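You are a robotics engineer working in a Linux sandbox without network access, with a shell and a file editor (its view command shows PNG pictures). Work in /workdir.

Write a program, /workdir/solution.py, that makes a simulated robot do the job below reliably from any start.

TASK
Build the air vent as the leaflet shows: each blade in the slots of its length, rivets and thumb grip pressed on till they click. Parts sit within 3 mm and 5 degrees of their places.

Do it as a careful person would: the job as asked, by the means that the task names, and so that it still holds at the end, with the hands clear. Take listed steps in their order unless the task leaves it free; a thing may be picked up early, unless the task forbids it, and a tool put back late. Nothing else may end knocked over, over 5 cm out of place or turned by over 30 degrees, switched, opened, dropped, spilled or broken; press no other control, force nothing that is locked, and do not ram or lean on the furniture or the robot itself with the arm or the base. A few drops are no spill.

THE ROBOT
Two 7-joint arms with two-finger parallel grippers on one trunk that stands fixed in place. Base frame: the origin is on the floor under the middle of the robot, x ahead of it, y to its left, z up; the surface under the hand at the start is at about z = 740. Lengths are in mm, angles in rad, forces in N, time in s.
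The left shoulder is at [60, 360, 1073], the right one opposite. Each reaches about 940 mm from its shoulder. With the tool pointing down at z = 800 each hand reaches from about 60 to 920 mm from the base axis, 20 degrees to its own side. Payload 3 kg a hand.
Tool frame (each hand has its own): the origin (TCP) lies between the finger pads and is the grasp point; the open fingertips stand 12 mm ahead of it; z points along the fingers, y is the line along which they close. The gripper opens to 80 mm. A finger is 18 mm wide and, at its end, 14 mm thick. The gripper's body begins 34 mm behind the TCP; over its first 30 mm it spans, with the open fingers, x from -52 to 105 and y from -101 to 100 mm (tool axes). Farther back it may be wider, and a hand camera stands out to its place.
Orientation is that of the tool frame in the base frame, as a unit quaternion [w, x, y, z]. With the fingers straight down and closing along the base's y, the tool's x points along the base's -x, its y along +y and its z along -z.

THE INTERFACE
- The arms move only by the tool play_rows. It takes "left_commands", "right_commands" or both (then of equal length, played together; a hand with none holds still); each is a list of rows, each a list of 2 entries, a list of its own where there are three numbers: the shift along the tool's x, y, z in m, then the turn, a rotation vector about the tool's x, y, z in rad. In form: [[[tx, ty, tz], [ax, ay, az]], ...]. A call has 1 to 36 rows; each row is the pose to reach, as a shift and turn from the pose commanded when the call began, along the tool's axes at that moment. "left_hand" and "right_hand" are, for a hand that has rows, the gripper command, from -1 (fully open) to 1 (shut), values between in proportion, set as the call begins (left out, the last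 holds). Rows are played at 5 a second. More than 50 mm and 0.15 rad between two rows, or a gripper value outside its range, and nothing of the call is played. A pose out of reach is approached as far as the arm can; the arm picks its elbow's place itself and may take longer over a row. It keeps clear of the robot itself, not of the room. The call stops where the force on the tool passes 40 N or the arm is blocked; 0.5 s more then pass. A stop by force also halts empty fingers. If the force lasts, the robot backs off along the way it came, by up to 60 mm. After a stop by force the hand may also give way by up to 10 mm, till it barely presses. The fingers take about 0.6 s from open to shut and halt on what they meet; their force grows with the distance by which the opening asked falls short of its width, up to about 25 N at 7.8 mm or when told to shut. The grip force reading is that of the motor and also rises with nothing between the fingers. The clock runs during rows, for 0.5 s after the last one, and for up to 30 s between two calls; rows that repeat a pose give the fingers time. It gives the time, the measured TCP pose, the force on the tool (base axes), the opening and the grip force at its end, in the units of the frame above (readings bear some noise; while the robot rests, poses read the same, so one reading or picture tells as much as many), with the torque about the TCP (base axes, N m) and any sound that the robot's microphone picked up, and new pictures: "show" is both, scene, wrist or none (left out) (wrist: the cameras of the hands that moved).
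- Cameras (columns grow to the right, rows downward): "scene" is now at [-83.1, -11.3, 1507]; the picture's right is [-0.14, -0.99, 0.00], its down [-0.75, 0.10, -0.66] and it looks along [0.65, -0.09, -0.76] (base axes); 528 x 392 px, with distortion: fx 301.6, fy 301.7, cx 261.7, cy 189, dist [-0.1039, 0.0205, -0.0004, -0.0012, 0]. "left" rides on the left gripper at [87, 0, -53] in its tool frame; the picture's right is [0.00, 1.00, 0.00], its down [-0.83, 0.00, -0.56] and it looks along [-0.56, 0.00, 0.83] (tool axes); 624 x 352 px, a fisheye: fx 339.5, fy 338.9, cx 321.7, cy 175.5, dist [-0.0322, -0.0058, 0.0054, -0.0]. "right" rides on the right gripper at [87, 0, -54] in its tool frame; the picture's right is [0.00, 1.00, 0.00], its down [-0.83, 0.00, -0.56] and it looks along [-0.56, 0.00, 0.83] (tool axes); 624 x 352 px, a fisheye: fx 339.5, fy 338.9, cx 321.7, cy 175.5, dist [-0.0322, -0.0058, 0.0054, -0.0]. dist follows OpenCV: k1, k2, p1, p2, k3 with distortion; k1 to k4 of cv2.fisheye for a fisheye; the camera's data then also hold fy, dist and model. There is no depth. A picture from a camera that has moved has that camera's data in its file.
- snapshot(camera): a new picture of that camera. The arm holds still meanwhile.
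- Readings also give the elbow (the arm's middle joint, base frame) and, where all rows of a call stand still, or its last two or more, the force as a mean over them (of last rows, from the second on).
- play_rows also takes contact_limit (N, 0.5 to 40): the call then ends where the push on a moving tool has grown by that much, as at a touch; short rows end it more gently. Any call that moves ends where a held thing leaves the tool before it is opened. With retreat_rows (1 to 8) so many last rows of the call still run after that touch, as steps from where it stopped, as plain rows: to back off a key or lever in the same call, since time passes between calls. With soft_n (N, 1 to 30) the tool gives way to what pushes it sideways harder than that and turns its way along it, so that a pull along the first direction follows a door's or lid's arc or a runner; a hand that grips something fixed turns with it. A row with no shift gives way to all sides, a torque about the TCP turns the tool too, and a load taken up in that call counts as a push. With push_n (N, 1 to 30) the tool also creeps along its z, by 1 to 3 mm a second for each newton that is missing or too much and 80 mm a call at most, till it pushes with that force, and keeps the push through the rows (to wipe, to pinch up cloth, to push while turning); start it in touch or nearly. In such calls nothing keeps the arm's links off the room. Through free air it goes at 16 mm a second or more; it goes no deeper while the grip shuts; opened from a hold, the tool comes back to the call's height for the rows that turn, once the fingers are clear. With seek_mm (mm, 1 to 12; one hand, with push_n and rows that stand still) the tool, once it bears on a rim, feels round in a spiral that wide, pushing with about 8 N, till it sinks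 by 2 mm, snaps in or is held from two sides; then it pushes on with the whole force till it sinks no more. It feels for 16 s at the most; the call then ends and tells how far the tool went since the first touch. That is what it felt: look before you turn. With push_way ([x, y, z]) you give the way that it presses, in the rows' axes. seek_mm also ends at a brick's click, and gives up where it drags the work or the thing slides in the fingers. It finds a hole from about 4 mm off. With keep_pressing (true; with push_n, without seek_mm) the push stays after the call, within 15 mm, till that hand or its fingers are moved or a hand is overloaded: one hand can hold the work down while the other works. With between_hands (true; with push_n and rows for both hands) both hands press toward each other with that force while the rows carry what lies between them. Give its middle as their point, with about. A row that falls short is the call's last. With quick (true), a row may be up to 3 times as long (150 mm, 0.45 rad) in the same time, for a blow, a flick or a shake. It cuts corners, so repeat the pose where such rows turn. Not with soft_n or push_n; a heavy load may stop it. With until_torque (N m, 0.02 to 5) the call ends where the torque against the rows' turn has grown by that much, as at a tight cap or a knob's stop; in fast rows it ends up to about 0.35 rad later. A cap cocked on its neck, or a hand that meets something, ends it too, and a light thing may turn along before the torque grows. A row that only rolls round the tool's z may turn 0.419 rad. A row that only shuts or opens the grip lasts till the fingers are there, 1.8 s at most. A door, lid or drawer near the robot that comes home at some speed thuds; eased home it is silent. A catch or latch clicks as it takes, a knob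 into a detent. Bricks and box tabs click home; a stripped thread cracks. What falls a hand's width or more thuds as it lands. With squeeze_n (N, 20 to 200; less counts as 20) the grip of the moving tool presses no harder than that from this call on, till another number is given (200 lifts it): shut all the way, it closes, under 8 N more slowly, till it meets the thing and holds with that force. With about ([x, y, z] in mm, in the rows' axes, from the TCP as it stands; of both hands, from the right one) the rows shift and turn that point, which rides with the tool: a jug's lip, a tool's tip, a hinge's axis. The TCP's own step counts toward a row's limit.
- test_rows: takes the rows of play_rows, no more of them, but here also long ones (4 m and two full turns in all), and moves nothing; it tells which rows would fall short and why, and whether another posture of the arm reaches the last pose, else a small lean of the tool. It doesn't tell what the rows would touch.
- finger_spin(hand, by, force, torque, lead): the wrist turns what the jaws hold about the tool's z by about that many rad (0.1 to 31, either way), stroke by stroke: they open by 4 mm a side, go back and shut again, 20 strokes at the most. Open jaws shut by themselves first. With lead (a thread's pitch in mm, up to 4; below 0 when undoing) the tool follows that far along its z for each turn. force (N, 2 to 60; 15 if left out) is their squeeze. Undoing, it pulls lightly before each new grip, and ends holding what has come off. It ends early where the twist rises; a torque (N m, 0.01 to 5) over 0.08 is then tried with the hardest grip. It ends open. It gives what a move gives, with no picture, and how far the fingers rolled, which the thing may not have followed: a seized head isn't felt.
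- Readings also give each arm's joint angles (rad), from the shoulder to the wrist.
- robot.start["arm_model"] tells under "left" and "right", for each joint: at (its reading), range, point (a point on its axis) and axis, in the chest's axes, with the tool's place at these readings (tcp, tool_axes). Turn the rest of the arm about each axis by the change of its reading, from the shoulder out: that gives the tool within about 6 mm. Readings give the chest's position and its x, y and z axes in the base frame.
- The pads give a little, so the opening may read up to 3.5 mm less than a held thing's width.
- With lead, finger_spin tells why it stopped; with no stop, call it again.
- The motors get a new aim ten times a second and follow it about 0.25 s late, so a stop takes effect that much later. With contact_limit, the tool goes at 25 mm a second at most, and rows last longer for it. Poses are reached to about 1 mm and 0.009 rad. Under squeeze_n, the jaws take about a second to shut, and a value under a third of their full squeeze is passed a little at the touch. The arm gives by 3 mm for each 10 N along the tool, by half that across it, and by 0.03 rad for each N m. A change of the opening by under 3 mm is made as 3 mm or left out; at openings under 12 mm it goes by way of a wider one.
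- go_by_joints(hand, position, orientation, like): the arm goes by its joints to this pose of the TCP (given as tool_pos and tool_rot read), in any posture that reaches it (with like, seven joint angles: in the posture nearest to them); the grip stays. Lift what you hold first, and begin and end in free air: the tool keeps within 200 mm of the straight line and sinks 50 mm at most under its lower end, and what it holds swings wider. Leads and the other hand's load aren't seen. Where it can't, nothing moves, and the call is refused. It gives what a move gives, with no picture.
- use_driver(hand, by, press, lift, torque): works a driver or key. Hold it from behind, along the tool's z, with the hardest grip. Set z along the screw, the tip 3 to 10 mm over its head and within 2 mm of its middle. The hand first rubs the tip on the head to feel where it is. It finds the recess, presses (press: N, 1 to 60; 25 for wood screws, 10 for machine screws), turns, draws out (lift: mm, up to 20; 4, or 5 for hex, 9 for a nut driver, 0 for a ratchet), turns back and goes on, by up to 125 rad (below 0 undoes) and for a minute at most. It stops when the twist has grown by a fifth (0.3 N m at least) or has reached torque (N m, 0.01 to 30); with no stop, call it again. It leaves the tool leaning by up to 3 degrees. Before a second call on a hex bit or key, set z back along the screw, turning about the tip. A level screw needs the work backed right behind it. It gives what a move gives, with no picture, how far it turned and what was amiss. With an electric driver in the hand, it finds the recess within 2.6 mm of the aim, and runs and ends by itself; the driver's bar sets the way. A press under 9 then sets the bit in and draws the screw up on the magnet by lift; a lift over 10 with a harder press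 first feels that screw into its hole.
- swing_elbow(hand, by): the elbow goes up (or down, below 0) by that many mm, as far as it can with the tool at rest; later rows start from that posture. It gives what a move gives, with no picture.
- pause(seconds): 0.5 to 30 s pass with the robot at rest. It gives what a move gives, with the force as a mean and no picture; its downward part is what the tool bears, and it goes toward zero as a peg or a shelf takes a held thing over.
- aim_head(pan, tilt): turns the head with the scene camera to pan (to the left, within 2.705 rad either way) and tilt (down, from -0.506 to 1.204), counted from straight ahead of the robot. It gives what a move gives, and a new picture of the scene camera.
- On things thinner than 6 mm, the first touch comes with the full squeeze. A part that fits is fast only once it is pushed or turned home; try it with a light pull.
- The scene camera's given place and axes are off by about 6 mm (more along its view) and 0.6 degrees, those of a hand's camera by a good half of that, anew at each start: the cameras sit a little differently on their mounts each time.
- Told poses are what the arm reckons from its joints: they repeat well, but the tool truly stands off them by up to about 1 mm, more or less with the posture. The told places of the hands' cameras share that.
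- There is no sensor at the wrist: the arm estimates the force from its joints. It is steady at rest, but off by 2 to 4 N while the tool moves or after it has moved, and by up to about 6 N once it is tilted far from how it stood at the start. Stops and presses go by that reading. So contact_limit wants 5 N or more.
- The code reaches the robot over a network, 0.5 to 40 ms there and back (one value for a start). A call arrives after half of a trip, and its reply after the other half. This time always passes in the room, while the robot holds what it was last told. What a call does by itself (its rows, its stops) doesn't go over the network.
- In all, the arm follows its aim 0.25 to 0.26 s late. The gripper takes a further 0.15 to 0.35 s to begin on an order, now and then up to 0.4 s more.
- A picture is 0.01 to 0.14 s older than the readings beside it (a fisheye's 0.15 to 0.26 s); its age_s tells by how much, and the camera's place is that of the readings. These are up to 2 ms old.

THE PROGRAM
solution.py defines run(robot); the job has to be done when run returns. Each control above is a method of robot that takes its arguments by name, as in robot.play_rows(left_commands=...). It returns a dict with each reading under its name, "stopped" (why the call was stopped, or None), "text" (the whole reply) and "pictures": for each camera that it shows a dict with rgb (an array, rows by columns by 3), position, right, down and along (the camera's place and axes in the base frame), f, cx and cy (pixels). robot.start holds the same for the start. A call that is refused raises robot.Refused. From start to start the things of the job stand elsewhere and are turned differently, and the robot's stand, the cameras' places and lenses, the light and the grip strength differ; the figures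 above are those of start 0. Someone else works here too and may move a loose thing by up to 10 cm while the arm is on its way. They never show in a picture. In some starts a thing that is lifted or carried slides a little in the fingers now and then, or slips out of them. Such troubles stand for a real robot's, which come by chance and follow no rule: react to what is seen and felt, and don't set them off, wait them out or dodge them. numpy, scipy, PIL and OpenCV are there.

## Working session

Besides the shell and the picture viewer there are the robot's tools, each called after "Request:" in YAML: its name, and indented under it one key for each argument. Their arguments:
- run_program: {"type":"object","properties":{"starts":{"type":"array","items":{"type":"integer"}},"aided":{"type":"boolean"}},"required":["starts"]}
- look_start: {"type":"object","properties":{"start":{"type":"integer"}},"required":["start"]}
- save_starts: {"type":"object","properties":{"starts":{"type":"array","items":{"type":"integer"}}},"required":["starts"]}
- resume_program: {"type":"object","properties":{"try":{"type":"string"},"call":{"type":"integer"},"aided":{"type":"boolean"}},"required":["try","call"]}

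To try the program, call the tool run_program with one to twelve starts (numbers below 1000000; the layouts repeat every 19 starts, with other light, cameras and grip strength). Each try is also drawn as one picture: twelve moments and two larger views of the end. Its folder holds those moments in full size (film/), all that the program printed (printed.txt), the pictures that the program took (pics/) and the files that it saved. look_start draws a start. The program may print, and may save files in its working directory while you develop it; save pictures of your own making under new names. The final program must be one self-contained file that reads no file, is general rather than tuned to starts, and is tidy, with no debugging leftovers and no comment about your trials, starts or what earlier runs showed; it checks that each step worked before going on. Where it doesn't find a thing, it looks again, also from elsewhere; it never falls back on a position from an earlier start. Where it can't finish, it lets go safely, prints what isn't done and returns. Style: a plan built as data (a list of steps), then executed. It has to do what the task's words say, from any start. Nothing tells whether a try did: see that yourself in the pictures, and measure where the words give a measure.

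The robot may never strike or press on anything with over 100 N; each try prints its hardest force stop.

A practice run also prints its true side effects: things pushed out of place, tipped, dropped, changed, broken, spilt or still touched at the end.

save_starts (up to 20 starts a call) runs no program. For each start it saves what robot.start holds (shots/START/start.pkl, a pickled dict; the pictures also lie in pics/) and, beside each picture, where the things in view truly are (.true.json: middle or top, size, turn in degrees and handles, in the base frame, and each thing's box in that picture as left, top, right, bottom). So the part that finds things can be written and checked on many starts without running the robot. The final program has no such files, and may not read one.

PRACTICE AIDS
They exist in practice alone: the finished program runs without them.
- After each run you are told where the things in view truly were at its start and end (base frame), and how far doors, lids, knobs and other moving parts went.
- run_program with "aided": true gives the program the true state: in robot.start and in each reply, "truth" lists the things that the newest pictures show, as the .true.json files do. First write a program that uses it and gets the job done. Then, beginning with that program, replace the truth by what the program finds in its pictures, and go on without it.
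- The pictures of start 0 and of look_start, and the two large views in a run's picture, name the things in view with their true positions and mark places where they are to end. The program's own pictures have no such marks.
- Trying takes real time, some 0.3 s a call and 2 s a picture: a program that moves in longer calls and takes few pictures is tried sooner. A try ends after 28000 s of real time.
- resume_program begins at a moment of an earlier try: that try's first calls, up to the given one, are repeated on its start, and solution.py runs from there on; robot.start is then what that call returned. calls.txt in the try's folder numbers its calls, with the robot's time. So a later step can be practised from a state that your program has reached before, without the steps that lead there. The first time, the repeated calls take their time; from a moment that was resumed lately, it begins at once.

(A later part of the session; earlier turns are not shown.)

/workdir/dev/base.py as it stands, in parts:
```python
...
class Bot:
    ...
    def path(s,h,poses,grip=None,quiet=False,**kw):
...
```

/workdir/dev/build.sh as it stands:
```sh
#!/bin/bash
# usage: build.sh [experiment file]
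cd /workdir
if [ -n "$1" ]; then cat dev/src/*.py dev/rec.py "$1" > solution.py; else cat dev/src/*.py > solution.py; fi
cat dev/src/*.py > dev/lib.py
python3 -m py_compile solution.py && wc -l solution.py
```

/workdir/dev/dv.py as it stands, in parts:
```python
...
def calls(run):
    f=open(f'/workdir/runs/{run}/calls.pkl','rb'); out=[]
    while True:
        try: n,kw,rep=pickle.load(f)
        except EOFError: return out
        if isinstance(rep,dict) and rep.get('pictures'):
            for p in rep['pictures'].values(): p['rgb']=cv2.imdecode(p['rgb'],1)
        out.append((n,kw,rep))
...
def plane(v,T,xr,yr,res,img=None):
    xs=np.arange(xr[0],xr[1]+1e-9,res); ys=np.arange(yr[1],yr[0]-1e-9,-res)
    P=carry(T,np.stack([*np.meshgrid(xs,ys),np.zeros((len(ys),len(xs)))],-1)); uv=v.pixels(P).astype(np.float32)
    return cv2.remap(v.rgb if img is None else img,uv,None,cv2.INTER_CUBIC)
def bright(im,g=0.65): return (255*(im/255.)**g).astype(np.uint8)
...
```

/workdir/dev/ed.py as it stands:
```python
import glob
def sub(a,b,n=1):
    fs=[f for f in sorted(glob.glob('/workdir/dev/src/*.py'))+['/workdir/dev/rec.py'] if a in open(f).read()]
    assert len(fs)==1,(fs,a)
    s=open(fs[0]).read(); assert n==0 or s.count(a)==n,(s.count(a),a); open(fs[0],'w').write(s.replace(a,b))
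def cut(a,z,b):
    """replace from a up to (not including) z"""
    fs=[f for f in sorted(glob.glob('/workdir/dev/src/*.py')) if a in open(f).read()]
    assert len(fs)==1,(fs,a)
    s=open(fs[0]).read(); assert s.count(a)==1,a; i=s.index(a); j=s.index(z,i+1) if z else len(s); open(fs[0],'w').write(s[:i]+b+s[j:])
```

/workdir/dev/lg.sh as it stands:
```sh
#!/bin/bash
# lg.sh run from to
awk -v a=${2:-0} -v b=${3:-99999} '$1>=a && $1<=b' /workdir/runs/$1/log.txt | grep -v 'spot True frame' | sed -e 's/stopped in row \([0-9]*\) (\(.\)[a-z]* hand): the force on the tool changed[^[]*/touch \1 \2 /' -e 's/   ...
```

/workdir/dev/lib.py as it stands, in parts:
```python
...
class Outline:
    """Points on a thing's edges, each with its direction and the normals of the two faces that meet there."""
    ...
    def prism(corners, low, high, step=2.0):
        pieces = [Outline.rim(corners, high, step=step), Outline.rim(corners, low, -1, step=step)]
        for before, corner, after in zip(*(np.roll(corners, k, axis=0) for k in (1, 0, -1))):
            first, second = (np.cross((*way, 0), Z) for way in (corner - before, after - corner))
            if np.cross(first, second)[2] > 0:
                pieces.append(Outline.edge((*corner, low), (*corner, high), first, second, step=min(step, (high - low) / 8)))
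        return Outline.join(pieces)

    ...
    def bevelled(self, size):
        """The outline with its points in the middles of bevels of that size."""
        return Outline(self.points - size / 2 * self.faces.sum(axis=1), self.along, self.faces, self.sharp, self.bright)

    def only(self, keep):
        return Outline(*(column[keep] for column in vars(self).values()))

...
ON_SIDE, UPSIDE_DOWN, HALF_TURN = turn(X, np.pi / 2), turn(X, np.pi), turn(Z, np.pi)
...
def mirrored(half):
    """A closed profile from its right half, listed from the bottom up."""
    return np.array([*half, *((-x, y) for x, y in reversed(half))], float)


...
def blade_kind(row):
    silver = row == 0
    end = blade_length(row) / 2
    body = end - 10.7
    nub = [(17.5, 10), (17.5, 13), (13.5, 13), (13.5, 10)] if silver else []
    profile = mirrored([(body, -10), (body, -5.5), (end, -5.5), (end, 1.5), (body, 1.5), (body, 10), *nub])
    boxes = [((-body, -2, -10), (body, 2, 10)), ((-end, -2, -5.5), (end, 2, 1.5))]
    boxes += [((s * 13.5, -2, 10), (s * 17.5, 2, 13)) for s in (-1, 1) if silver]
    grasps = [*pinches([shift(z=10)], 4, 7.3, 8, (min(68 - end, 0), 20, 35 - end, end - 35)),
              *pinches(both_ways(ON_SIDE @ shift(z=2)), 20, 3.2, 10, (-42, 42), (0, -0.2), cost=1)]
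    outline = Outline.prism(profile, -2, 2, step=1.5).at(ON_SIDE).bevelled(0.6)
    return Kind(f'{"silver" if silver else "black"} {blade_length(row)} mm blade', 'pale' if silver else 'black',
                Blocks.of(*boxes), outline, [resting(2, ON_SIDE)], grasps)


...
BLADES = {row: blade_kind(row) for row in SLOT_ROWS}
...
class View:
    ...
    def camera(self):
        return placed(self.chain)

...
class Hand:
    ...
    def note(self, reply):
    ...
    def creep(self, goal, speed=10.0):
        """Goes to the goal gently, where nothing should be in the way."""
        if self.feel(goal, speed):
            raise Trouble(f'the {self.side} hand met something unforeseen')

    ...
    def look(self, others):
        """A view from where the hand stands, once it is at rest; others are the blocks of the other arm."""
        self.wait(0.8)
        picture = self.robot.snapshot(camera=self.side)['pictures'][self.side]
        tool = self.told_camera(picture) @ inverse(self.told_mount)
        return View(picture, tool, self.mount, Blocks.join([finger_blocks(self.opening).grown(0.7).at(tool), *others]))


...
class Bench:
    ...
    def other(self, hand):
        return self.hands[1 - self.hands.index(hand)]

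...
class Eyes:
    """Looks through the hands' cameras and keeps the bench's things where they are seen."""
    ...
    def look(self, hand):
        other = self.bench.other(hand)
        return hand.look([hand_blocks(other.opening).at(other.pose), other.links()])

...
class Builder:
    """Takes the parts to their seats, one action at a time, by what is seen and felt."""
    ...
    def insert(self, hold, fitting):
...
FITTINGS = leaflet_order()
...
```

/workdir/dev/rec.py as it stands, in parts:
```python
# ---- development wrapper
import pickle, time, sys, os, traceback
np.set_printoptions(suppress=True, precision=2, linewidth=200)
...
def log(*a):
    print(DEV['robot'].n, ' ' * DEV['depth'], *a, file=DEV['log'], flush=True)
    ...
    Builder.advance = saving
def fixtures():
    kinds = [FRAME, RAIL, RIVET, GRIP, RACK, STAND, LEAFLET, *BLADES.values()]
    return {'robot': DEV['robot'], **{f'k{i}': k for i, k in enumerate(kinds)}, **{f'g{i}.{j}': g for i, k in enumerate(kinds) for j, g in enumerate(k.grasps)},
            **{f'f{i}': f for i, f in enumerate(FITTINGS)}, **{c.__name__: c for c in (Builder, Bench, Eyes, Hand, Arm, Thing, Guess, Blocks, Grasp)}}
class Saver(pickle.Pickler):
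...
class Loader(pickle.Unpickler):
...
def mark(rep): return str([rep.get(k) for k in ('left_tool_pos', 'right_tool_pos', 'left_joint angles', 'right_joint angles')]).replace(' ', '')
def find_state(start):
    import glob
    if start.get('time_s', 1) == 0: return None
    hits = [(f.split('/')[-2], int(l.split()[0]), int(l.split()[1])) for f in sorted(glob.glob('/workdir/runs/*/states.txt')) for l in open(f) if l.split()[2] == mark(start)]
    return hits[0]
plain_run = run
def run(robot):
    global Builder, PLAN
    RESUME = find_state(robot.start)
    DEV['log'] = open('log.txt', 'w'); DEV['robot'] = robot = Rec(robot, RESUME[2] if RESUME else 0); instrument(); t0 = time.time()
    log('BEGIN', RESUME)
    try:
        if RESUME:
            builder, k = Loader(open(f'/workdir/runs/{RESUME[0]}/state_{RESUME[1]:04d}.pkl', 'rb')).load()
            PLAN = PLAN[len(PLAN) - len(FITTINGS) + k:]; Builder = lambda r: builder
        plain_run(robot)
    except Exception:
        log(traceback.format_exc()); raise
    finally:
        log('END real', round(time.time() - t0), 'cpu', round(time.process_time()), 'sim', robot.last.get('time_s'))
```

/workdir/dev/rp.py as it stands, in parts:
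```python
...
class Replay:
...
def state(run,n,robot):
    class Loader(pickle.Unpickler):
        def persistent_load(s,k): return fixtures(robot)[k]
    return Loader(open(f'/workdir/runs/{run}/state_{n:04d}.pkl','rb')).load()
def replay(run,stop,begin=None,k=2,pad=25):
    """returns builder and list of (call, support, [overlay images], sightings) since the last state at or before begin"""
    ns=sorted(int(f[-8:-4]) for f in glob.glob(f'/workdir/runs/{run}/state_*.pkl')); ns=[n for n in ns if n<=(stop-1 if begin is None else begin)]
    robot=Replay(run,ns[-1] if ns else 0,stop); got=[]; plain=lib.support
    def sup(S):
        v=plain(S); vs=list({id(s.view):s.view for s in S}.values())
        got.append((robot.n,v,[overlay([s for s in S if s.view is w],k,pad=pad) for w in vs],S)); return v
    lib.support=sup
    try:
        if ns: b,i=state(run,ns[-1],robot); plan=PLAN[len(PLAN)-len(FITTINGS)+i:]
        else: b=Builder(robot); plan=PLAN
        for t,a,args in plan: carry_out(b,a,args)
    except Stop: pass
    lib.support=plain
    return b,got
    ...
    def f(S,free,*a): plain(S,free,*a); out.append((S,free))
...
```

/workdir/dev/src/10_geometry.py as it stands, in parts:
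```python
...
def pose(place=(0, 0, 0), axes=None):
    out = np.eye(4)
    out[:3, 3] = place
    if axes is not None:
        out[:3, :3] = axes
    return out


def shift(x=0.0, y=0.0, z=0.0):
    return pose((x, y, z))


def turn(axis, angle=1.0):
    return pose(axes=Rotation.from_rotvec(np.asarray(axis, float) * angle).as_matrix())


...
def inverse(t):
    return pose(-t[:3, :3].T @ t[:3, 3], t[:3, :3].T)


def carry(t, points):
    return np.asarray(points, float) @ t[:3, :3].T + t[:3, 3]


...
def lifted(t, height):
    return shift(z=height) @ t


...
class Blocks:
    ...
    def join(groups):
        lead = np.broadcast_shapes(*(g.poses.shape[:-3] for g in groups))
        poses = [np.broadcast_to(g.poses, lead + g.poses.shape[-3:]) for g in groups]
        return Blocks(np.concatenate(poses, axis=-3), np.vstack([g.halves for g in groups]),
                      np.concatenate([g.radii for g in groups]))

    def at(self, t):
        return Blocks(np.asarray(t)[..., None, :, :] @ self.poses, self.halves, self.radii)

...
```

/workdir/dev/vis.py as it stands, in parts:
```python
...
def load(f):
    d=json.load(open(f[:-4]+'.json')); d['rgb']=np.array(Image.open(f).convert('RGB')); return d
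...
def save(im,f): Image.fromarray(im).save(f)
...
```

View /workdir/pics/a0.png

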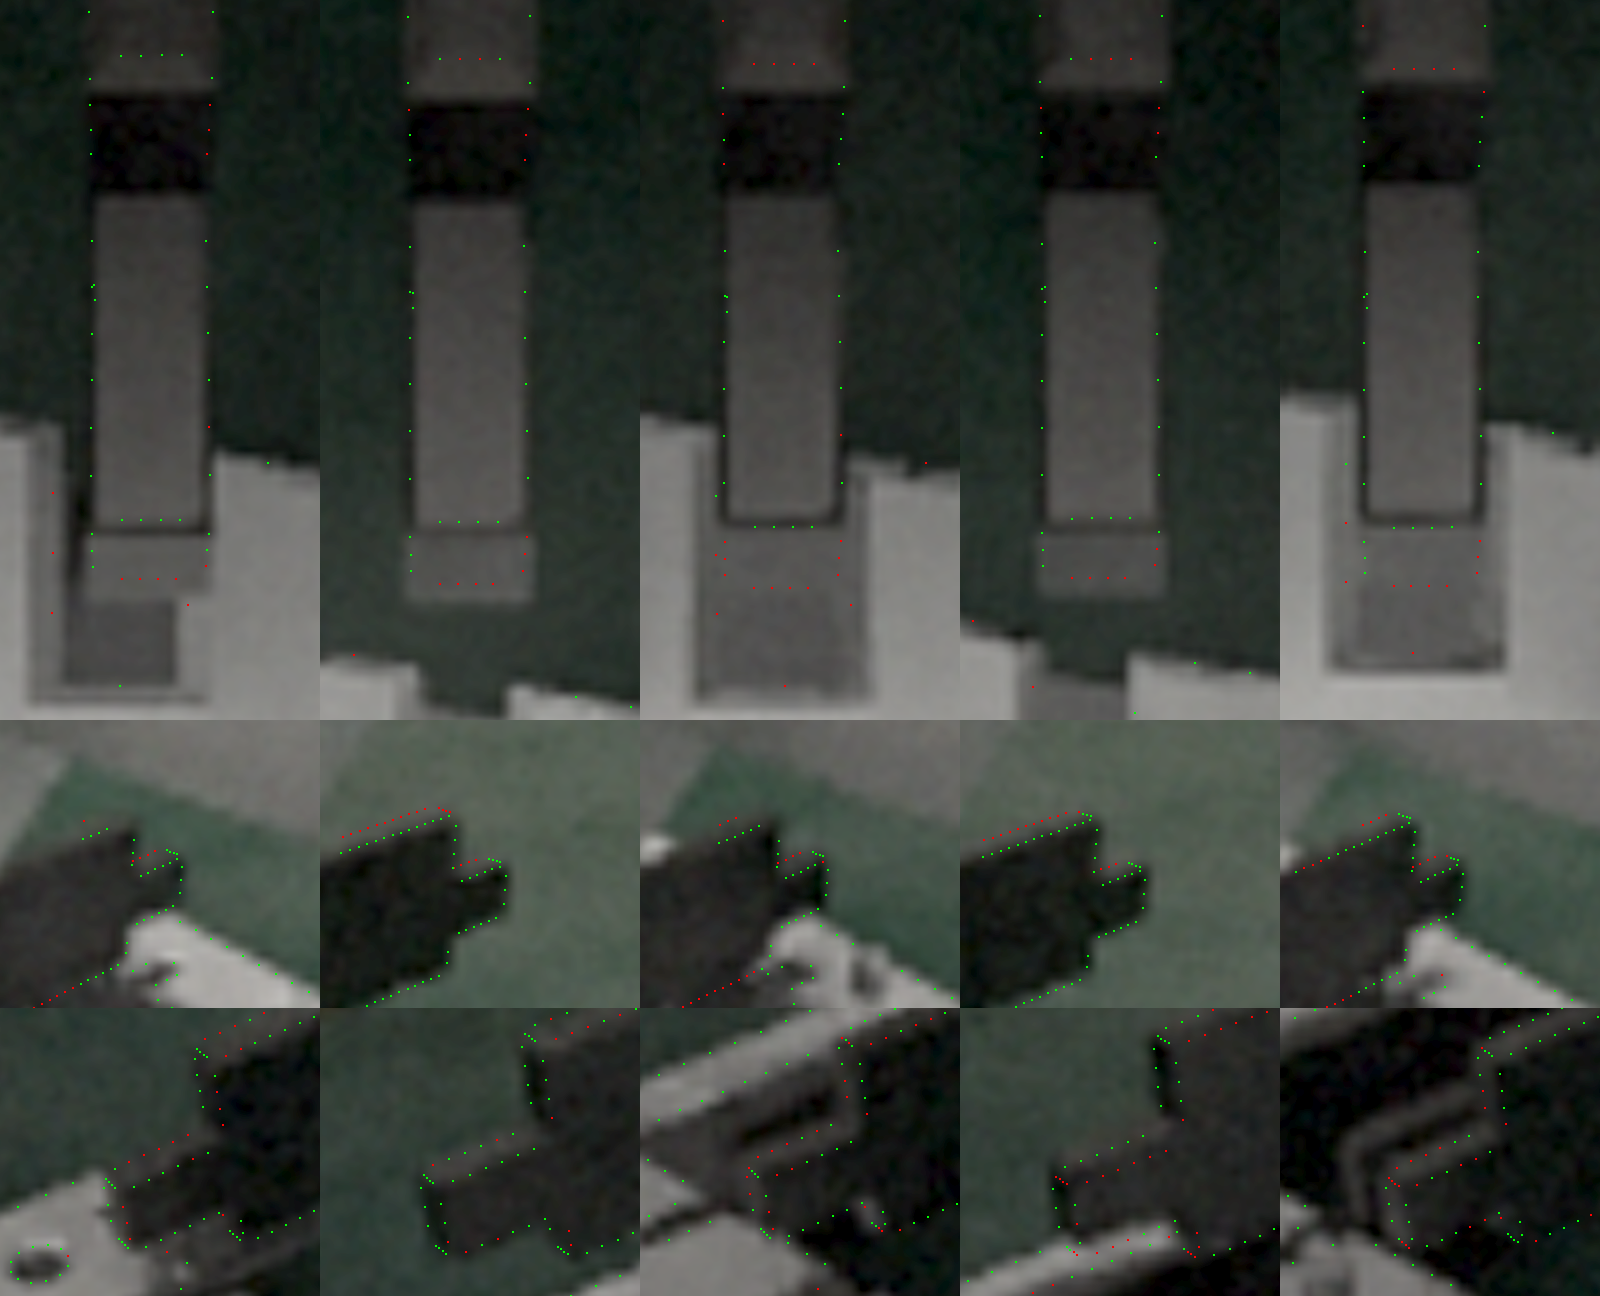

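```bash
cd /workdir && cat > dev/c17.py <<'E'
from rp import *
import io,contextlib
ims=[]
plain=Eyes.gauge_seat
for run,pairs in (('012_start1',((60,66),(109,116),(213,220))),('012_start4',None)):
    cs=calls(run)
    if not pairs:
        L=[l.split() for l in open(f'runs/{run}/log.txt')]
        ins=[int(l[0]) for l in L if l[1]=='insert']; gs=[int(l[0]) for l in L if l[1]=='gauge_seat']
        ss=sorted(int(f[-8:-4]) for f in glob.glob(f'runs/{run}/state_*.pkl'))
        pairs=[(i,min(g for g in gs if g>i)) for i in ins if i in ss][:7]
    for n0,n in pairs:
        r=Replay(run,n0,10**6); b,i=state(run,n0,r); h=[h for h in b.bench.hands if h.load][0]; w=b.bench.other(h)
        r.n=n-4
        for x in b.bench.hands: x.note(r.cs[n-3][2])
        v=b.eyes.look(h); T=v.tool.pose@inverse(h.grasp.tool); end=h.load.kind.size
        cam=carry(inverse(T),v.camera[:3,3])
        if cam[0]<0: T=T@HALF_TURN; cam=carry(inverse(T),v.camera[:3,3])
        print(run,n,h.load.kind.name,'cam rel end',(cam-[end,0,0]).round(1))
        im=plane(v,T@shift(end,0,1.5),(-16,6),(-3.5,3.5),0.02); im=bright(im,0.5)[50:-50]
        for (x,z,c) in ((-10,10,(255,0,0)),(-10,1.5,(255,255,0)),(0,1.5,(0,255,0)),(0,-5.5,(0,255,255))):
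            c0=cam-[end,0,0]; xp=c0[0]+(x-c0[0])*(c0[2]-1.5)/(c0[2]-z); u=int((xp+16)/0.02); cv2.line(im,(u,0),(u,25),c,2)
        ims.append(im[:140])
save(np.vstack(ims),'pics/a0.png')
E
python3 dev/c17.py
```

```text
012_start1 66 black 185 mm blade cam rel end [22.8 -1.  76.6]
012_start1 116 black 177 mm blade cam rel end [22.8 -1.  76.6]
012_start1 220 black 169 mm blade cam rel end [22.8 -1.  76.6]
012_start4 69 black 185 mm blade cam rel end [15.1 -3.3 69.6]
012_start4 107 black 177 mm blade cam rel end [15.1 -3.3 69.6]
012_start4 147 black 169 mm blade cam rel end [15.1 -3.3 69.6]
012_start4 184 silver 161 mm blade cam rel end [15.1 -3.3 69.6]
012_start4 221 black 153 mm blade cam rel end [15.1 -3.3 69.6]
012_start4 241 black 153 mm blade cam rel end [15.1 -3.3 69.6]
012_start4 281 black 145 mm blade cam rel end [15.1 -3.3 69.6]
```

View /workdir/pics/a0.png

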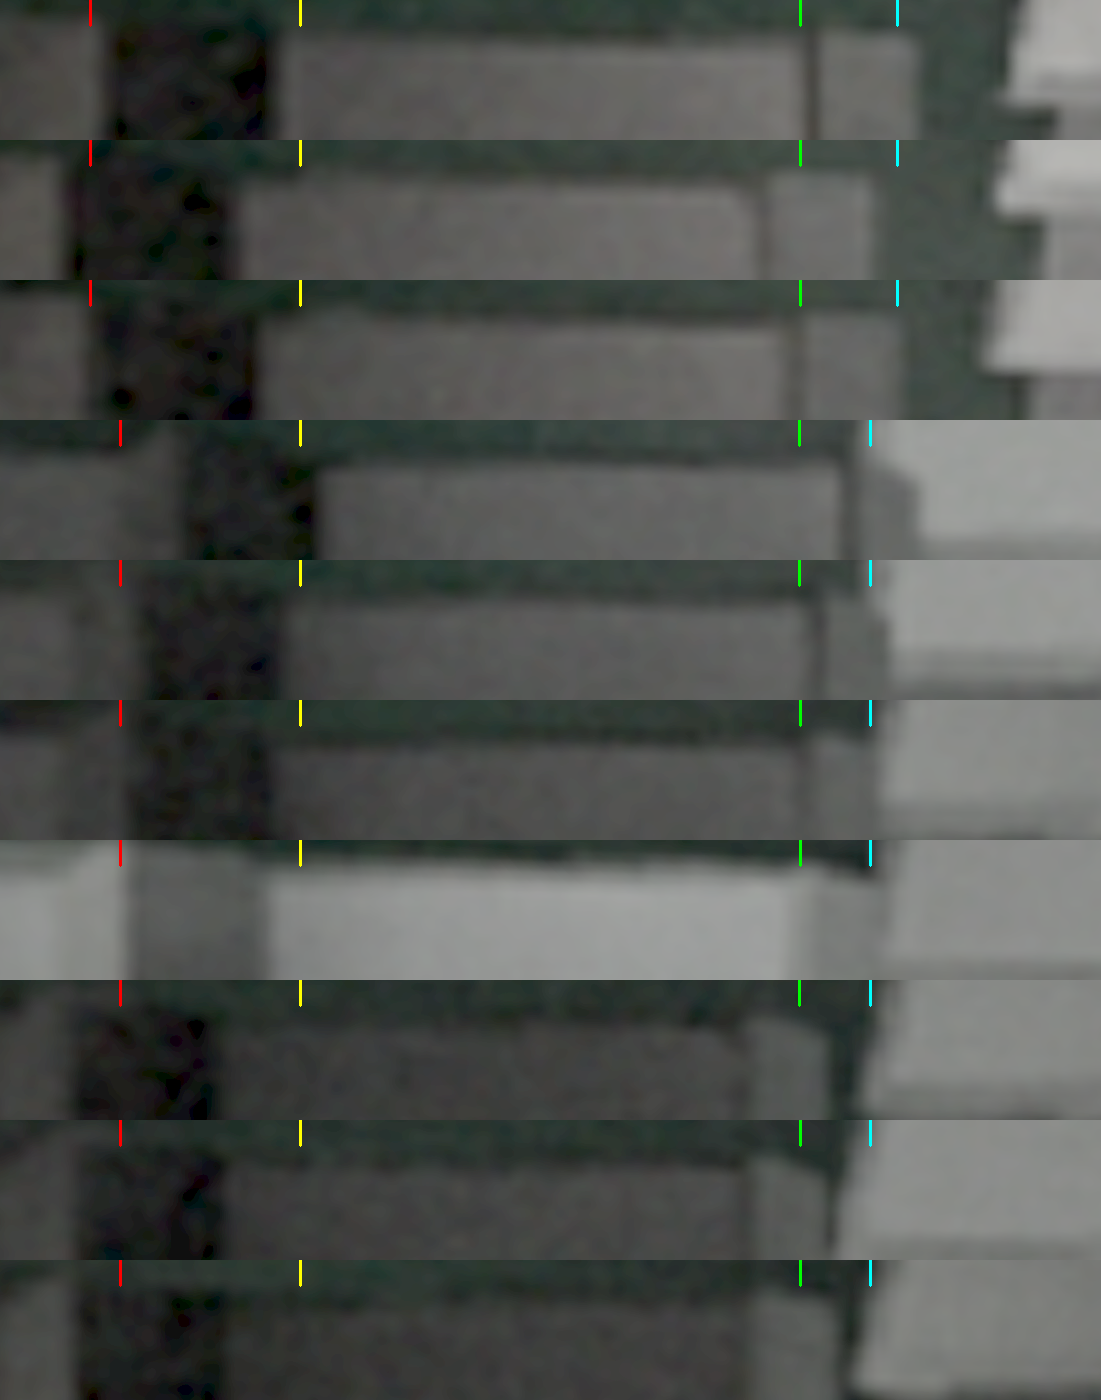

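```bash
cd /workdir && cat > /tmp/e.py <<'E'
import sys; sys.path.insert(0,'/workdir/dev')
from ed import *
sub("body = end - 10.7","body = end - 11")
sub("""    profile = mirrored([(body, -10), (body, -5.5), (end, -5.5), (end, 1.5), (body, 1.5), (body, 10), *nub])
""","""    profile = mirrored([(body - 1.2, -10), (body, -8.8), (body, -5.5), (end, -5.5), (end, 1.5), (body, 1.5), (body, 8.8),
                        (body - 1.2, 10), *nub])
""")
sub("""    outline = Outline.prism(profile, -2, 2, step=1.5).at(ON_SIDE).bevelled(0.6)
""","""    outline = Outline.prism(profile, -2, 2, step=1.5).at(ON_SIDE)
    across = np.abs(outline.along[:, 1]) > 0.5
    outline = Outline.join([outline.only(across), outline.only(~across).bevelled(0.6)])
""")
E
python3 /tmp/e.py; dev/build.sh dev/e0.py; python3 dev/c16.py
cat > dev/e5.py <<'E'
OFFS = [(1.6, 0, 0), (0, 1.5, 0), (-1.2, -1.0, 0), (0, 0, 0.014), (1.0, 0, 0)]
plain_lower = Builder.lower
def lower(self, hand, goal, f):
    if f.kind in BLADES.values() and OFFS:
        x, y, a = OFFS.pop(0); log('offset', x, y, a)
        goal = goal @ shift(x, y) @ turn(Z, a); hand.creep(lifted(goal, f.lead + 3))
    return plain_lower(self, hand, goal, f)
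Builder.lower = lower
PLAN = PLAN[:10]
FITTINGS_ALL = FITTINGS
E
sed -i 's/PLAN = PLAN\[len(PLAN) - len(FITTINGS) + k:\]/PLAN = PLAN[3 + k:]/' dev/rec.py; sed -i 's/plan=PLAN\[len(PLAN)-len(FITTINGS)+i:\]/plan=PLAN[3+i:]/' dev/rp.py; dev/build.sh dev/e5.py
```

```text
2074 solution.py
66 [ 0.7 -0.1 -0.9  1.3 -1.1  1.1] [494.94  14.72 753.83] [ 0.65  0.56  0.36  0.33  1.24 -0.14]
75 [ 0.5 -0.1 -0.5  1.8 -1.7  0.9] [494.69  14.83 754.  ] [0.58 0.73 0.46 0.23 1.16 0.34]
116 [-0.6  0.  -0.4  1.3  3.  -0.2] [494.8   14.75 754.13] [ 0.58  0.49  0.63  1.04  0.86 -0.56]
125 [-0.5 -0.   0.4 -0.1  5.6 -1. ] [495.06  14.66 754.17] [ 0.83  0.41  0.62  0.95  0.64 -0.74]
136 [-0.7 -0.1 -0.2  0.8  4.1  0.6] [494.82  14.7  753.91] [ 0.58  0.4   0.46  0.91  1.23 -0.76]
145 [ 0.2  0.  -0.2  0.6  6.2 -1.1] [495.18  14.83 754.34] [ 0.84  0.57  0.83  1.07  0.5  -0.61]
159 [-0.6 -0.1 -0.2  1.   5.   0.8] [495.    14.72 753.85] [ 0.69  0.45  0.39  0.54  0.92 -0.54]
168 [-0.6 -0.1  0.3 -0.2  4.4  0.2] [495.09  14.85 754.18] [ 0.87  0.55  0.64  1.23  1.01 -0.69]
182 [-0.6 -0.  -0.1  0.7  5.4  0.5] [495.03  14.68 753.98] [ 0.68  0.43  0.53  0.67  1.08 -0.87]
191 [-0.1  0.  -0.1  0.7  2.1 -1.5] [495.17  14.74 754.03] [ 0.72  0.41  0.62  0.81  0.64 -0.4 ]
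220 [ 0.1  0.2  0.2  0.5  0.5 -1.7] [495.47  16.13 754.09] [ 0.64  0.45  0.42  1.83  1.18 -1.5 ]
229 [-0.1 -0.1  0.4 -0.8 -2.7  2.3] [495.62  16.05 753.68] [ 0.95  0.54  0.04  0.62  1.28 -1.44]
243 [ 0.2  0.1  0.2  0.5  2.4 -2.1] [495.53  16.29 753.89] [ 0.64  0.57  0.34  1.59  1.35 -1.27]
250 [ 0.  -0.1  0.3 -0.2 -0.   0.9] [495.37  16.02 753.91] [ 0.8   0.54  0.44  0.9   0.89 -1.04]
262 [ 0.1  0.1 -0.1 -0.1 -3.2 -0.9] [495.5   16.28 754.12] [ 0.79  0.63  0.62  2.4   0.74 -1.06]
271 [ 0.1 -0.1  0.2  0.3  1.8  1.9] [495.64  16.08 753.77] [ 1.    0.64  0.35  0.64  0.72 -0.87]
285 [ 0.1  0.1  0.2  0.1  0.9 -0.8] [495.38  16.26 754.02] [ 0.68  0.59  0.59  2.15  1.11 -0.94]
291 [ 0.1 -0.1  0.3 -0.2  0.5  0.5] [495.48  16.17 753.83] [ 0.82  0.7   0.4   1.01  0.84 -1.02]
305 [ 0.1  0.1  0.3  0.2  3.8 -1.8] [495.42  16.21 754.07] [ 0.63  0.61  0.34  1.59  1.56 -1.16]
314 [-0.1 -0.1  0.6 -0.5  1.  -0.2] [495.42  16.04 754.19] [ 0.78  0.66  0.34  0.96  1.17 -1.17]
2083 solution.py
```

Request:
resume_program:
  try: "012_start1"
  call: 213

```text
start 1: the program crashed; ended at 309 s after 0 calls; force stops 0; side effects: vent blade is still touched; picture: runs/014_start1/film.png
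truly, at the start (base frame, mm): vent frame middle [494.0, 15.0, 750.0], turned -1.0 degrees; black vent blade middle [570.0, 246.0, 758.0], turned -102.0 degrees; black vent blade middle [494.0, 263.0, 758.0], turned -102.0 degrees; black vent blade middle [621.0, 235.0, 758.0], turned -102.0 degrees; silver vent blade middle [545.0, 252.0, 760.0], turned -102.0 degrees; black vent blade middle [469.0, 268.0, 758.0], turned -102.0 degrees; black vent blade middle [596.0, 240.0, 758.0], turned -102.0 degrees; black vent blade middle [519.0, 257.0, 758.0], turned -102.0 degrees; keeper rail middle [572.0, -134.0, 744.0], turned -113.0 degrees; keeper rail middle [537.0, -249.0, 744.0], turned -104.0 degrees; push rivet middle [468.0, -376.0, 746.0], turned -122.0 degrees; push rivet middle [699.0, 17.0, 746.0], turned -139.0 degrees; push rivet middle [689.0, -147.0, 746.0], turned 100.0 degrees; push rivet middle [431.0, -164.0, 746.0], turned -22.0 degrees; red thumb grip middle [680.0, -216.0, 746.0], turned -60.0 degrees; rivet stand middle [620.0, -320.0, 750.0], turned -90.0 degrees
truly, at the end (base frame, mm): vent frame middle [495.0, 16.0, 750.0], turned -1.0 degrees; black vent blade middle [570.0, 246.0, 758.0], turned -102.0 degrees; black vent blade middle [494.0, 263.0, 758.0], turned -102.0 degrees; black vent blade middle [621.0, 235.0, 758.0], turned -102.0 degrees; silver vent blade middle [545.0, 252.0, 760.0], turned -102.0 degrees; black vent blade middle [468.0, 268.0, 802.0], turned -102.0 degrees; black vent blade middle [496.0, 56.0, 752.0], turned 179.0 degrees; black vent blade middle [497.0, 76.0, 752.0], turned 179.0 degrees; keeper rail middle [572.0, -134.0, 744.0], turned -113.0 degrees; keeper rail middle [537.0, -249.0, 744.0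], turned -104.0 degrees; push rivet middle [699.0, 17.0, 746.0], turned -139.0 degrees; push rivet middle [689.0, -147.0, 746.0], turned 100.0 degrees; push rivet middle [431.0, -164.0, 746.0], turned -22.0 degrees; red thumb grip middle [680.0, -216.0, 746.0], turned -60.0 degrees; blade rack middle [545.0, 252.0, 748.0], turned -102.0 degrees; rivet stand middle [620.0, -320.0, 750.0], turned -90.0 degrees
Traceback (most recent call last):
  File "solution.py", line 2062, in run
    RESUME = find_state(robot.start)
  File "solution.py", line 2058, in find_state
    return hits[0]
           ~~~~^^^
IndexError: list index out of range
```

```bash
cd /workdir && ls -la runs/012_start1/state_0213.pkl runs/014_start1; tail -3 runs/014_start1/calls.txt; grep '^213' runs/012_start1/states.txt
python3 - <<'E'
import re
s=open('/workdir/dev/rec.py').read()
i=s.index('def find_state'); j=s.index('plain_run = run')
s=s[:i]+'RESUME = None\n'+s[j:]
s=s.replace("    RESUME = find_state(robot.start)\n","")
s=s.replace("log('BEGIN', RESUME)","log('BEGIN', RESUME and RESUME[:3], mark(robot.start))")
s=s.replace("""Loader(open(f'/workdir/runs/{RESUME[0]}/state_{RESUME[1]:04d}.pkl', 'rb')).load()""","""Loader(io.BytesIO(zlib.decompress(base64.b64decode(RESUME[3])))).load()""")
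s=s.replace("import pickle, time, sys, os, traceback","import pickle, time, sys, os, traceback, io, zlib, base64")
open('/workdir/dev/rec.py','w').write(s)
E
cat > dev/build.sh <<'E'
#!/bin/bash
# usage: build.sh [experiment file [run state]]
cd /workdir
if [ -n "$1" ]; then cat dev/src/*.py dev/rec.py "$1" > solution.py; else cat dev/src/*.py > solution.py; fi
if [ -n "$2" ]; then python3 - "$2" "$3" >> solution.py <<'P'
import sys,zlib,base64
run,n=sys.argv[1],int(sys.argv[2]); m=[int(l.split()[1]) for l in open(f'runs/{run}/states.txt') if int(l.split()[0])==n][0]
print(f'\nRESUME = ({run!r}, {n}, {m}, {base64.b64encode(zlib.compress(open(f"runs/{run}/state_{n:04d}.pkl","rb").read()))!r})'); print('resume at call',m,file=sys.stderr)
P
fi
cat dev/src/*.py > dev/lib.py
python3 -m py_compile solution.py && wc -l solution.py
E
dev/build.sh dev/e5.py 012_start1 213
```

```text
-rw-r--r-- 1 agent agent 9631 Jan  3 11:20 runs/012_start1/state_0213.pkl

runs/014_start1:
total 1416
drwxr-xr-x  3 agent agent    4096 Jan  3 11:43 .
drwxr-xr-x 28 agent agent    4096 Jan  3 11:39 ..
-rw-r--r--  1 agent agent    4358 Jan  1  1970 calls.txt
drwxr-xr-x  2 agent agent    4096 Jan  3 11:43 film
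-rw-r--r--  1 agent agent 1317083 Jan  1  1970 film.png
-rw-r--r--  1 agent agent     450 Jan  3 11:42 printed.txt
-rw-r--r--  1 agent agent  103625 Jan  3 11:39 solution.py
211 306.0 s play_rows
212 307.2 s play_rows
213 309.5 s play_rows
213 213 [[471.6,284.2,817.6],[401.9,-41.0,891.3],[-0.154,0.197,0.295,2.656,-0.208,0.3,-1.454],[0.415,0.096,0.347,2.784,0.077,-0.227,-0.113]]
2080 solution.pyresume at call 213
```

Request:
resume_program:
  try: "012_start1"
  call: 213

```text
start 1: the program crashed; ended at 309 s after 0 calls; force stops 0; side effects: vent blade is still touched; picture: runs/015_start1/film.png
truly, at the start (base frame, mm): vent frame middle [494.0, 15.0, 750.0], turned -1.0 degrees; black vent blade middle [570.0, 246.0, 758.0], turned -102.0 degrees; black vent blade middle [494.0, 263.0, 758.0], turned -102.0 degrees; black vent blade middle [621.0, 235.0, 758.0], turned -102.0 degrees; silver vent blade middle [545.0, 252.0, 760.0], turned -102.0 degrees; black vent blade middle [469.0, 268.0, 758.0], turned -102.0 degrees; black vent blade middle [596.0, 240.0, 758.0], turned -102.0 degrees; black vent blade middle [519.0, 257.0, 758.0], turned -102.0 degrees; keeper rail middle [572.0, -134.0, 744.0], turned -113.0 degrees; keeper rail middle [537.0, -249.0, 744.0], turned -104.0 degrees; push rivet middle [468.0, -376.0, 746.0], turned -122.0 degrees; push rivet middle [699.0, 17.0, 746.0], turned -139.0 degrees; push rivet middle [689.0, -147.0, 746.0], turned 100.0 degrees; push rivet middle [431.0, -164.0, 746.0], turned -22.0 degrees; red thumb grip middle [680.0, -216.0, 746.0], turned -60.0 degrees; rivet stand middle [620.0, -320.0, 750.0], turned -90.0 degrees
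truly, at the end (base frame, mm): vent frame middle [495.0, 16.0, 750.0], turned -1.0 degrees; black vent blade middle [570.0, 246.0, 758.0], turned -102.0 degrees; black vent blade middle [494.0, 263.0, 758.0], turned -102.0 degrees; black vent blade middle [621.0, 235.0, 758.0], turned -102.0 degrees; silver vent blade middle [545.0, 252.0, 760.0], turned -102.0 degrees; black vent blade middle [468.0, 268.0, 802.0], turned -102.0 degrees; black vent blade middle [496.0, 56.0, 752.0], turned 179.0 degrees; black vent blade middle [497.0, 76.0, 752.0], turned 179.0 degrees; keeper rail middle [572.0, -134.0, 744.0], turned -113.0 degrees; keeper rail middle [537.0, -249.0, 744.0], turned -104.0 degrees; push rivet middle [699.0, 17.0, 746.0], turned -139.0 degrees; push rivet middle [689.0, -147.0, 746.0], turned 100.0 degrees; push rivet middle [431.0, -164.0, 746.0], turned -22.0 degrees; red thumb grip middle [680.0, -216.0, 746.0], turned -60.0 degrees; blade rack middle [545.0, 252.0, 748.0], turned -102.0 degrees; rivet stand middle [620.0, -320.0, 750.0], turned -90.0 degrees
Traceback (most recent call last):
  File "solution.py", line 2064, in run
    plain_run(robot)
    ~~~~~~~~~^^^^^^^
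  File "solution.py", line 1960, in run
    if not carry_out(builder, action, arguments):
           ~~~~~~~~~^^^^^^^^^^^^^^^^^^^^^^^^^^^^
  File "solution.py", line 1949, in carry_out
    action(builder, *arguments)
    ~~~~~~^^^^^^^^^^^^^^^^^^^^^
  File "solution.py", line 1675, in build_in
    self.advance(fitting)
    ~~~~~~~~~~~~^^^^^^^^^
  File "solution.py", line 2040, in saving
    with open(f'state_{r.n:04d}.pkl', 'wb') as out: Saver(out).dump((self, FITTINGS.index(f)))
                                                    ~~~~~~~~~~~~~~~^^^^^^^^^^^^^^^^^^^^^^^^^^^
_pickle.PicklingError: Can't pickle <class '<run_path>.Builder'>: import of module '<run_path>' failed
```

```bash
cd /workdir && python3 - <<'E'
s=open('/workdir/dev/rec.py').read()
s=s.replace("for c in (Builder, Bench, Eyes, Hand, Arm, Thing, Guess, Blocks, Grasp)}}","for c in CLASSES}}").replace("def fixtures():","CLASSES = (Builder, Bench, Eyes, Hand, Arm, Thing, Guess, Blocks, Grasp)\ndef fixtures():")
open('/workdir/dev/rec.py','w').write(s)
E
dev/build.sh dev/e5.py 012_start1 213; head -1 runs/015_start1/log.txt
```

```text
2081 solution.py
213  BEGIN ('012_start1', 213, 213) [[471.6,284.1,817.6],[401.8,-41.1,891.3],[-0.154,0.197,0.295,2.656,-0.208,0.3,-1.454],[0.415,0.096,0.347,2.784,0.077,-0.227,-0.113]]resume at call 213
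```

Request:
resume_program:
  try: "012_start1"
  call: 213

```text
start 1: the program ran to its end; ended at 575 s after 162 calls; force stops 0; side effects: none; picture: runs/016_start1/film.png
truly, at the start (base frame, mm): vent frame middle [494.0, 15.0, 750.0], turned -1.0 degrees; black vent blade middle [570.0, 246.0, 758.0], turned -102.0 degrees; black vent blade middle [494.0, 263.0, 758.0], turned -102.0 degrees; black vent blade middle [621.0, 235.0, 758.0], turned -102.0 degrees; silver vent blade middle [545.0, 252.0, 760.0], turned -102.0 degrees; black vent blade middle [469.0, 268.0, 758.0], turned -102.0 degrees; black vent blade middle [596.0, 240.0, 758.0], turned -102.0 degrees; black vent blade middle [519.0, 257.0, 758.0], turned -102.0 degrees; keeper rail middle [572.0, -134.0, 744.0], turned -113.0 degrees; keeper rail middle [537.0, -249.0, 744.0], turned -104.0 degrees; push rivet middle [468.0, -376.0, 746.0], turned -122.0 degrees; push rivet middle [699.0, 17.0, 746.0], turned -139.0 degrees; push rivet middle [689.0, -147.0, 746.0], turned 100.0 degrees; push rivet middle [431.0, -164.0, 746.0], turned -22.0 degrees; red thumb grip middle [680.0, -216.0, 746.0], turned -60.0 degrees; rivet stand middle [620.0, -320.0, 750.0], turned -90.0 degrees
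truly, at the end (base frame, mm): vent frame middle [494.0, 25.0, 750.0], turned 0.0 degrees; black vent blade middle [493.0, -35.0, 752.0], turned 180.0 degrees; black vent blade middle [494.0, -15.0, 752.0], turned 180.0 degrees; black vent blade middle [494.0, 5.0, 752.0], turned 180.0 degrees; silver vent blade middle [494.0, 25.0, 754.0], turned 180.0 degrees; black vent blade middle [494.0, 45.0, 752.0], turned 180.0 degrees; black vent blade middle [495.0, 65.0, 752.0], turned 180.0 degrees; black vent blade middle [495.0, 85.0, 752.0], turned 180.0 degrees; keeper rail middle [572.0, -134.0, 744.0], turned -113.0 degrees; keeper rail middle [537.0, -249.0, 744.0], turned -104.0 degrees; push rivet middle [468.0, -376.0, 746.0], turned -122.0 degrees; push rivet middle [431.0, -164.0, 746.0], turned -22.0 degrees; red thumb grip middle [680.0, -216.0, 746.0], turned -60.0 degrees
Done: put in the black 169 mm blade.
Done: put in the silver 161 mm blade.
Done: put in the black 153 mm blade.
Done: put in the black 145 mm blade.
Done: put in the black 137 mm blade.
```

```bash
cd /workdir && dev/lg.sh 016_start1 0 400 230 | grep -v 'spot\|pick'; dev/build.sh dev/e0.py 012_start4 478
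```

```text
213 BEGIN ('012_start1', 213, 213) [[471.6,284.1,817.6],[401.8,-41.1,891.3],[-0.154,0.197,0.295,2.656,-0.208,0.3,-1.454],[0.415,0.096,0.347,2.784,0.077,-0.227,-0.113]]
213 insert left cost 0.1 w4 (512.0,35.8,768.1 -0.9) tilt 0.00 169
220 gauge_seat right (495.7,16.2,753.8 -1.0) slip [ 0.2 0.2 0.1 0.8 1.2 -3. ] 0.72/441 0.72/441 0.72/441
226 gauge_seat right (495.2,16.1,753.7 -0.9) slip [-0. -0. 0.1 0.8 -4.5 -0.6] 0.64/418 0.64/418 0.65/418
227 offset 1.6 0 0
229 >> play_rows touch 17 l [[-1.2, -2.0, 1.4], [4.2, 0.2, 0.9]]
230 >> play_rows stopped in row 1 (left hand): it sank and bears again, or is held from two sides; the commanded pose is now th [[-1.8, -2.7, 2.3], [4.2, 0.4, 1.0]]
230 lower [ 0.7 -0.7 -0.6 -2.6 -6.5 3.2] click False force [-1.8 -2.7 2.3] width 2.3
238 misfit 1.17 [ -0.3 -0.2 -0.7 -33.9 -3.1 -0.2] 0.68/566 0.69/526 0.69/526
246 insert left cost 0.1 w4 (508.3,17.7,768.1 -0.7) tilt 0.00 silver 161
253 gauge_seat right (495.8,17.9,753.7 -0.9) slip [ 1.1 -0.1 -0. 0.5 3.1 -0.3] 0.75/444 0.73/446 0.75/444
259 gauge_seat right (496.0,17.9,753.7 -0.9) slip [ 0.6 -0.2 0.1 1.5 0.4 0.7] 0.83/415 0.83/415 0.86/417
260 offset 0 1.5 0
262 >> play_rows touch 18 l [[-2.9, -1.2, 1.6], [2.9, 0.2, 1.3]]
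263 >> play_rows stopped in row 1 (left hand): it sank and bears again, or is held from two sides; the commanded pose is now th [[-1.7, -1.9, 1.4], [2.9, 0.4, 1.7]]
263 lower [-1.4 -0. -0. 0.7 4.2 -6.3] click False force [-1.7 -1.9 1.4] width 2.9
271 misfit 1.19 [-0. 0.6 0.1 47.2 0.7 -1.4] 0.83/529 0.83/529 0.83/529
279 insert left cost 0.1 w4 (503.7,-1.6,768.1 -0.4) tilt 0.00 153
287 gauge_seat right (495.7,18.9,753.9 -0.6) slip [-0.6 0. 0.2 0.4 6. -1. ] 0.70/403 0.70/403 0.71/403
293 gauge_seat right (495.2,19.0,753.8 -0.5) slip [-0.5 -0.1 -0. 0. 0.9 0.4] 0.67/383 0.67/383 0.66/381
294 offset -1.2 -1.0 0
296 >> play_rows touch 20 l [[-1.1, -1.4, 2.3], [3.5, 1.4, 1.7]]
297 >> play_rows stopped in row 1 (left hand): it sank and bears again, or is held from two sides; the commanded pose is now th [[-1.9, -1.3, 2.9], [3.4, 1.3, 1.4]]
297 lower [-1. -0.8 -0.2 2.5 25. 1.2] click False force [-1.9 -1.3 2.9] width 2.6
305 misfit 1.09 [ 0.4 0. -0.8 -20.1 -1.2 -2.2] 0.66/497 0.68/476 0.68/476
313 insert left cost 0.1 w4 (498.2,-19.0,768.1 -0.5) tilt 0.00 145
321 gauge_seat right (494.3,21.3,753.6 -0.6) slip [ 0.1 -0.1 0. 0.3 -2.9 1.8] 0.72/389 0.78/392 0.78/392
327 gauge_seat right (494.2,20.9,754.1 -0.6) slip [ 0. -0.1 0.3 -0. -3.2 0.5] 0.68/367 0.68/367 0.69/367
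328 offset 0 0 0.014
330 >> play_rows touch 21 l [[-1.9, -0.5, 1.1], [2.1, -0.2, -0.5]]
331 >> play_rows stopped in row 1 (left hand): it sank and bears again, or is held from two sides; the commanded pose is now th [[-2.2, -1.6, 2.5], [2.1, 0.3, -0.8]]
331 lower [ 0. -1.4 -0.3 -3.1 -11.1 -5.8] click False force [-2.2 -1.6 2.5] width 2.3
339 misfit 1.06 [-0.2 0. -0.8 -7.9 -2.3 -3.8] 0.63/486 0.63/441 0.63/441
347 insert left cost 0.1 w4 (494.5,-36.9,768.1 -0.0) tilt 0.00 137
354 gauge_seat right (494.2,23.3,753.6 -0.1) slip [ 0.3 0. 0.1 0.3 9.4 -0.8] 0.64/340 0.66/325 0.67/324
360 gauge_seat right (494.1,23.2,753.8 -0.1) slip [-0.4 -0.1 0.7 -0.4 -0.6 -0.6] 0.75/333 0.69/335 0.70/335
361 offset 1.0 0 0
363 >> play_rows touch 30 l [[-2.2, -1.5, 2.2], [0.8, -1.4, -0.4]]
363 lower [ 1.4 -0.2 0.2 -1.7 -3.4 -1.5] click False force [-2.2 -1.5 2.2] width 2.6
371 misfit 0.93 [ -0.2 -0.3 -0.5 -12.2 0.2 -4.5] 0.70/377 0.79/354 0.79/354
371 recover
375 END real 301 cpu 23 sim 575.3
2072 solution.pyresume at call 478
```

Request:
resume_program:
  try: "012_start4"
  call: 478

```text
start 4: the program crashed; ended at 1014 s after 139 calls; force stops 2, the hardest at 42 N; side effects: none; picture: runs/017_start4/film.png
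truly, at the start (base frame, mm): vent frame middle [577.0, 116.0, 750.0], turned 142.0 degrees; black vent blade middle [584.0, 376.0, 758.0], turned -102.0 degrees; black vent blade middle [508.0, 392.0, 758.0], turned -102.0 degrees; black vent blade middle [635.0, 365.0, 758.0], turned -102.0 degrees; silver vent blade middle [559.0, 382.0, 760.0], turned -102.0 degrees; black vent blade middle [482.0, 398.0, 758.0], turned -102.0 degrees; black vent blade middle [610.0, 371.0, 758.0], turned -102.0 degrees; black vent blade middle [533.0, 387.0, 758.0], turned -102.0 degrees; keeper rail middle [577.0, -102.0, 744.0], turned -47.0 degrees; keeper rail middle [344.0, -100.0, 744.0], turned -26.0 degrees; push rivet middle [635.0, -293.0, 746.0], turned -127.0 degrees; push rivet middle [676.0, -82.0, 746.0], turned 162.0 degrees; push rivet middle [519.0, -210.0, 746.0], turned -71.0 degrees; push rivet middle [780.0, -238.0, 746.0], turned -111.0 degrees; red thumb grip middle [458.0, -73.0, 746.0], turned 143.0 degrees; blade rack middle [559.0, 382.0, 748.0], turned -102.0 degrees
truly, at the end (base frame, mm): vent frame middle [571.0, 106.0, 750.0], turned 144.0 degrees; black vent blade middle [607.0, 154.0, 752.0], turned -36.0 degrees; black vent blade middle [595.0, 139.0, 752.0], turned -36.0 degrees; black vent blade middle [583.0, 122.0, 752.0], turned -36.0 degrees; silver vent blade middle [571.0, 106.0, 754.0], turned -36.0 degrees; black vent blade middle [560.0, 90.0, 752.0], turned -36.0 degrees; black vent blade middle [548.0, 74.0, 752.0], turned -36.0 degrees; black vent blade middle [536.0, 57.0, 752.0], turned -36.0 degrees; keeper rail middle [636.0, 58.0, 759.0], turned -25.0 degrees; keeper rail middle [506.0, 154.0, 759.0], turned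 -47.0 degrees; push rivet middle [635.0, -293.0, 746.0], turned -127.0 degrees; push rivet middle [606.0, -10.0, 761.0], turned -87.0 degrees; push rivet middle [668.0, 127.0, 761.0], turned 22.0 degrees; red thumb grip middle [458.0, -73.0, 746.0], turned 143.0 degrees; rivet stand middle [620.0, -220.0, 750.0], turned -90.0 degrees; blade rack middle [558.0, 382.0, 748.0], turned -102.0 degrees
Done: put in the rivet at the wide end of the first keeper rail.
Trouble: the rivet at the narrow end of the first keeper rail gets no nearer to its seat.
Trouble: the right hand was stopped: out of reach.
Trouble: the left arm has no clear way.
Trouble: the left arm has no clear way.
Trouble: the left arm has no clear way.
Not done: put in the rivet at the narrow end of the first keeper rail; put in the rivet at the wide end of the second keeper rail; put in the rivet at the narrow end of the second keeper rail; put in the thumb grip
Traceback (most recent call last):
  File "solution.py", line 2065, in run
    plain_run(robot)
    ~~~~~~~~~^^^^^^^
  File "solution.py", line 1964, in run
    builder.finish()
    ~~~~~~~~~~~~~~^^
  File "solution.py", line 1683, in finish
    self.bench.park(hand)
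    ~~~~~~~~~~~~~~~^^^^^^
  File "solution.py", line 1116, in park
    self.travel(hand, self.parking(hand), patient=patient)
    ~~~~~~~~~~~^^^^^^^^^^^^^^^^^^^^^^^^^^^^^^^^^^^^^^^^^^^
  File "solution.py", line 1103, in travel
    raise Trouble(f'the {hand.side} arm has no clear way')
<run_path>.Trouble: the left arm has no clear way
```

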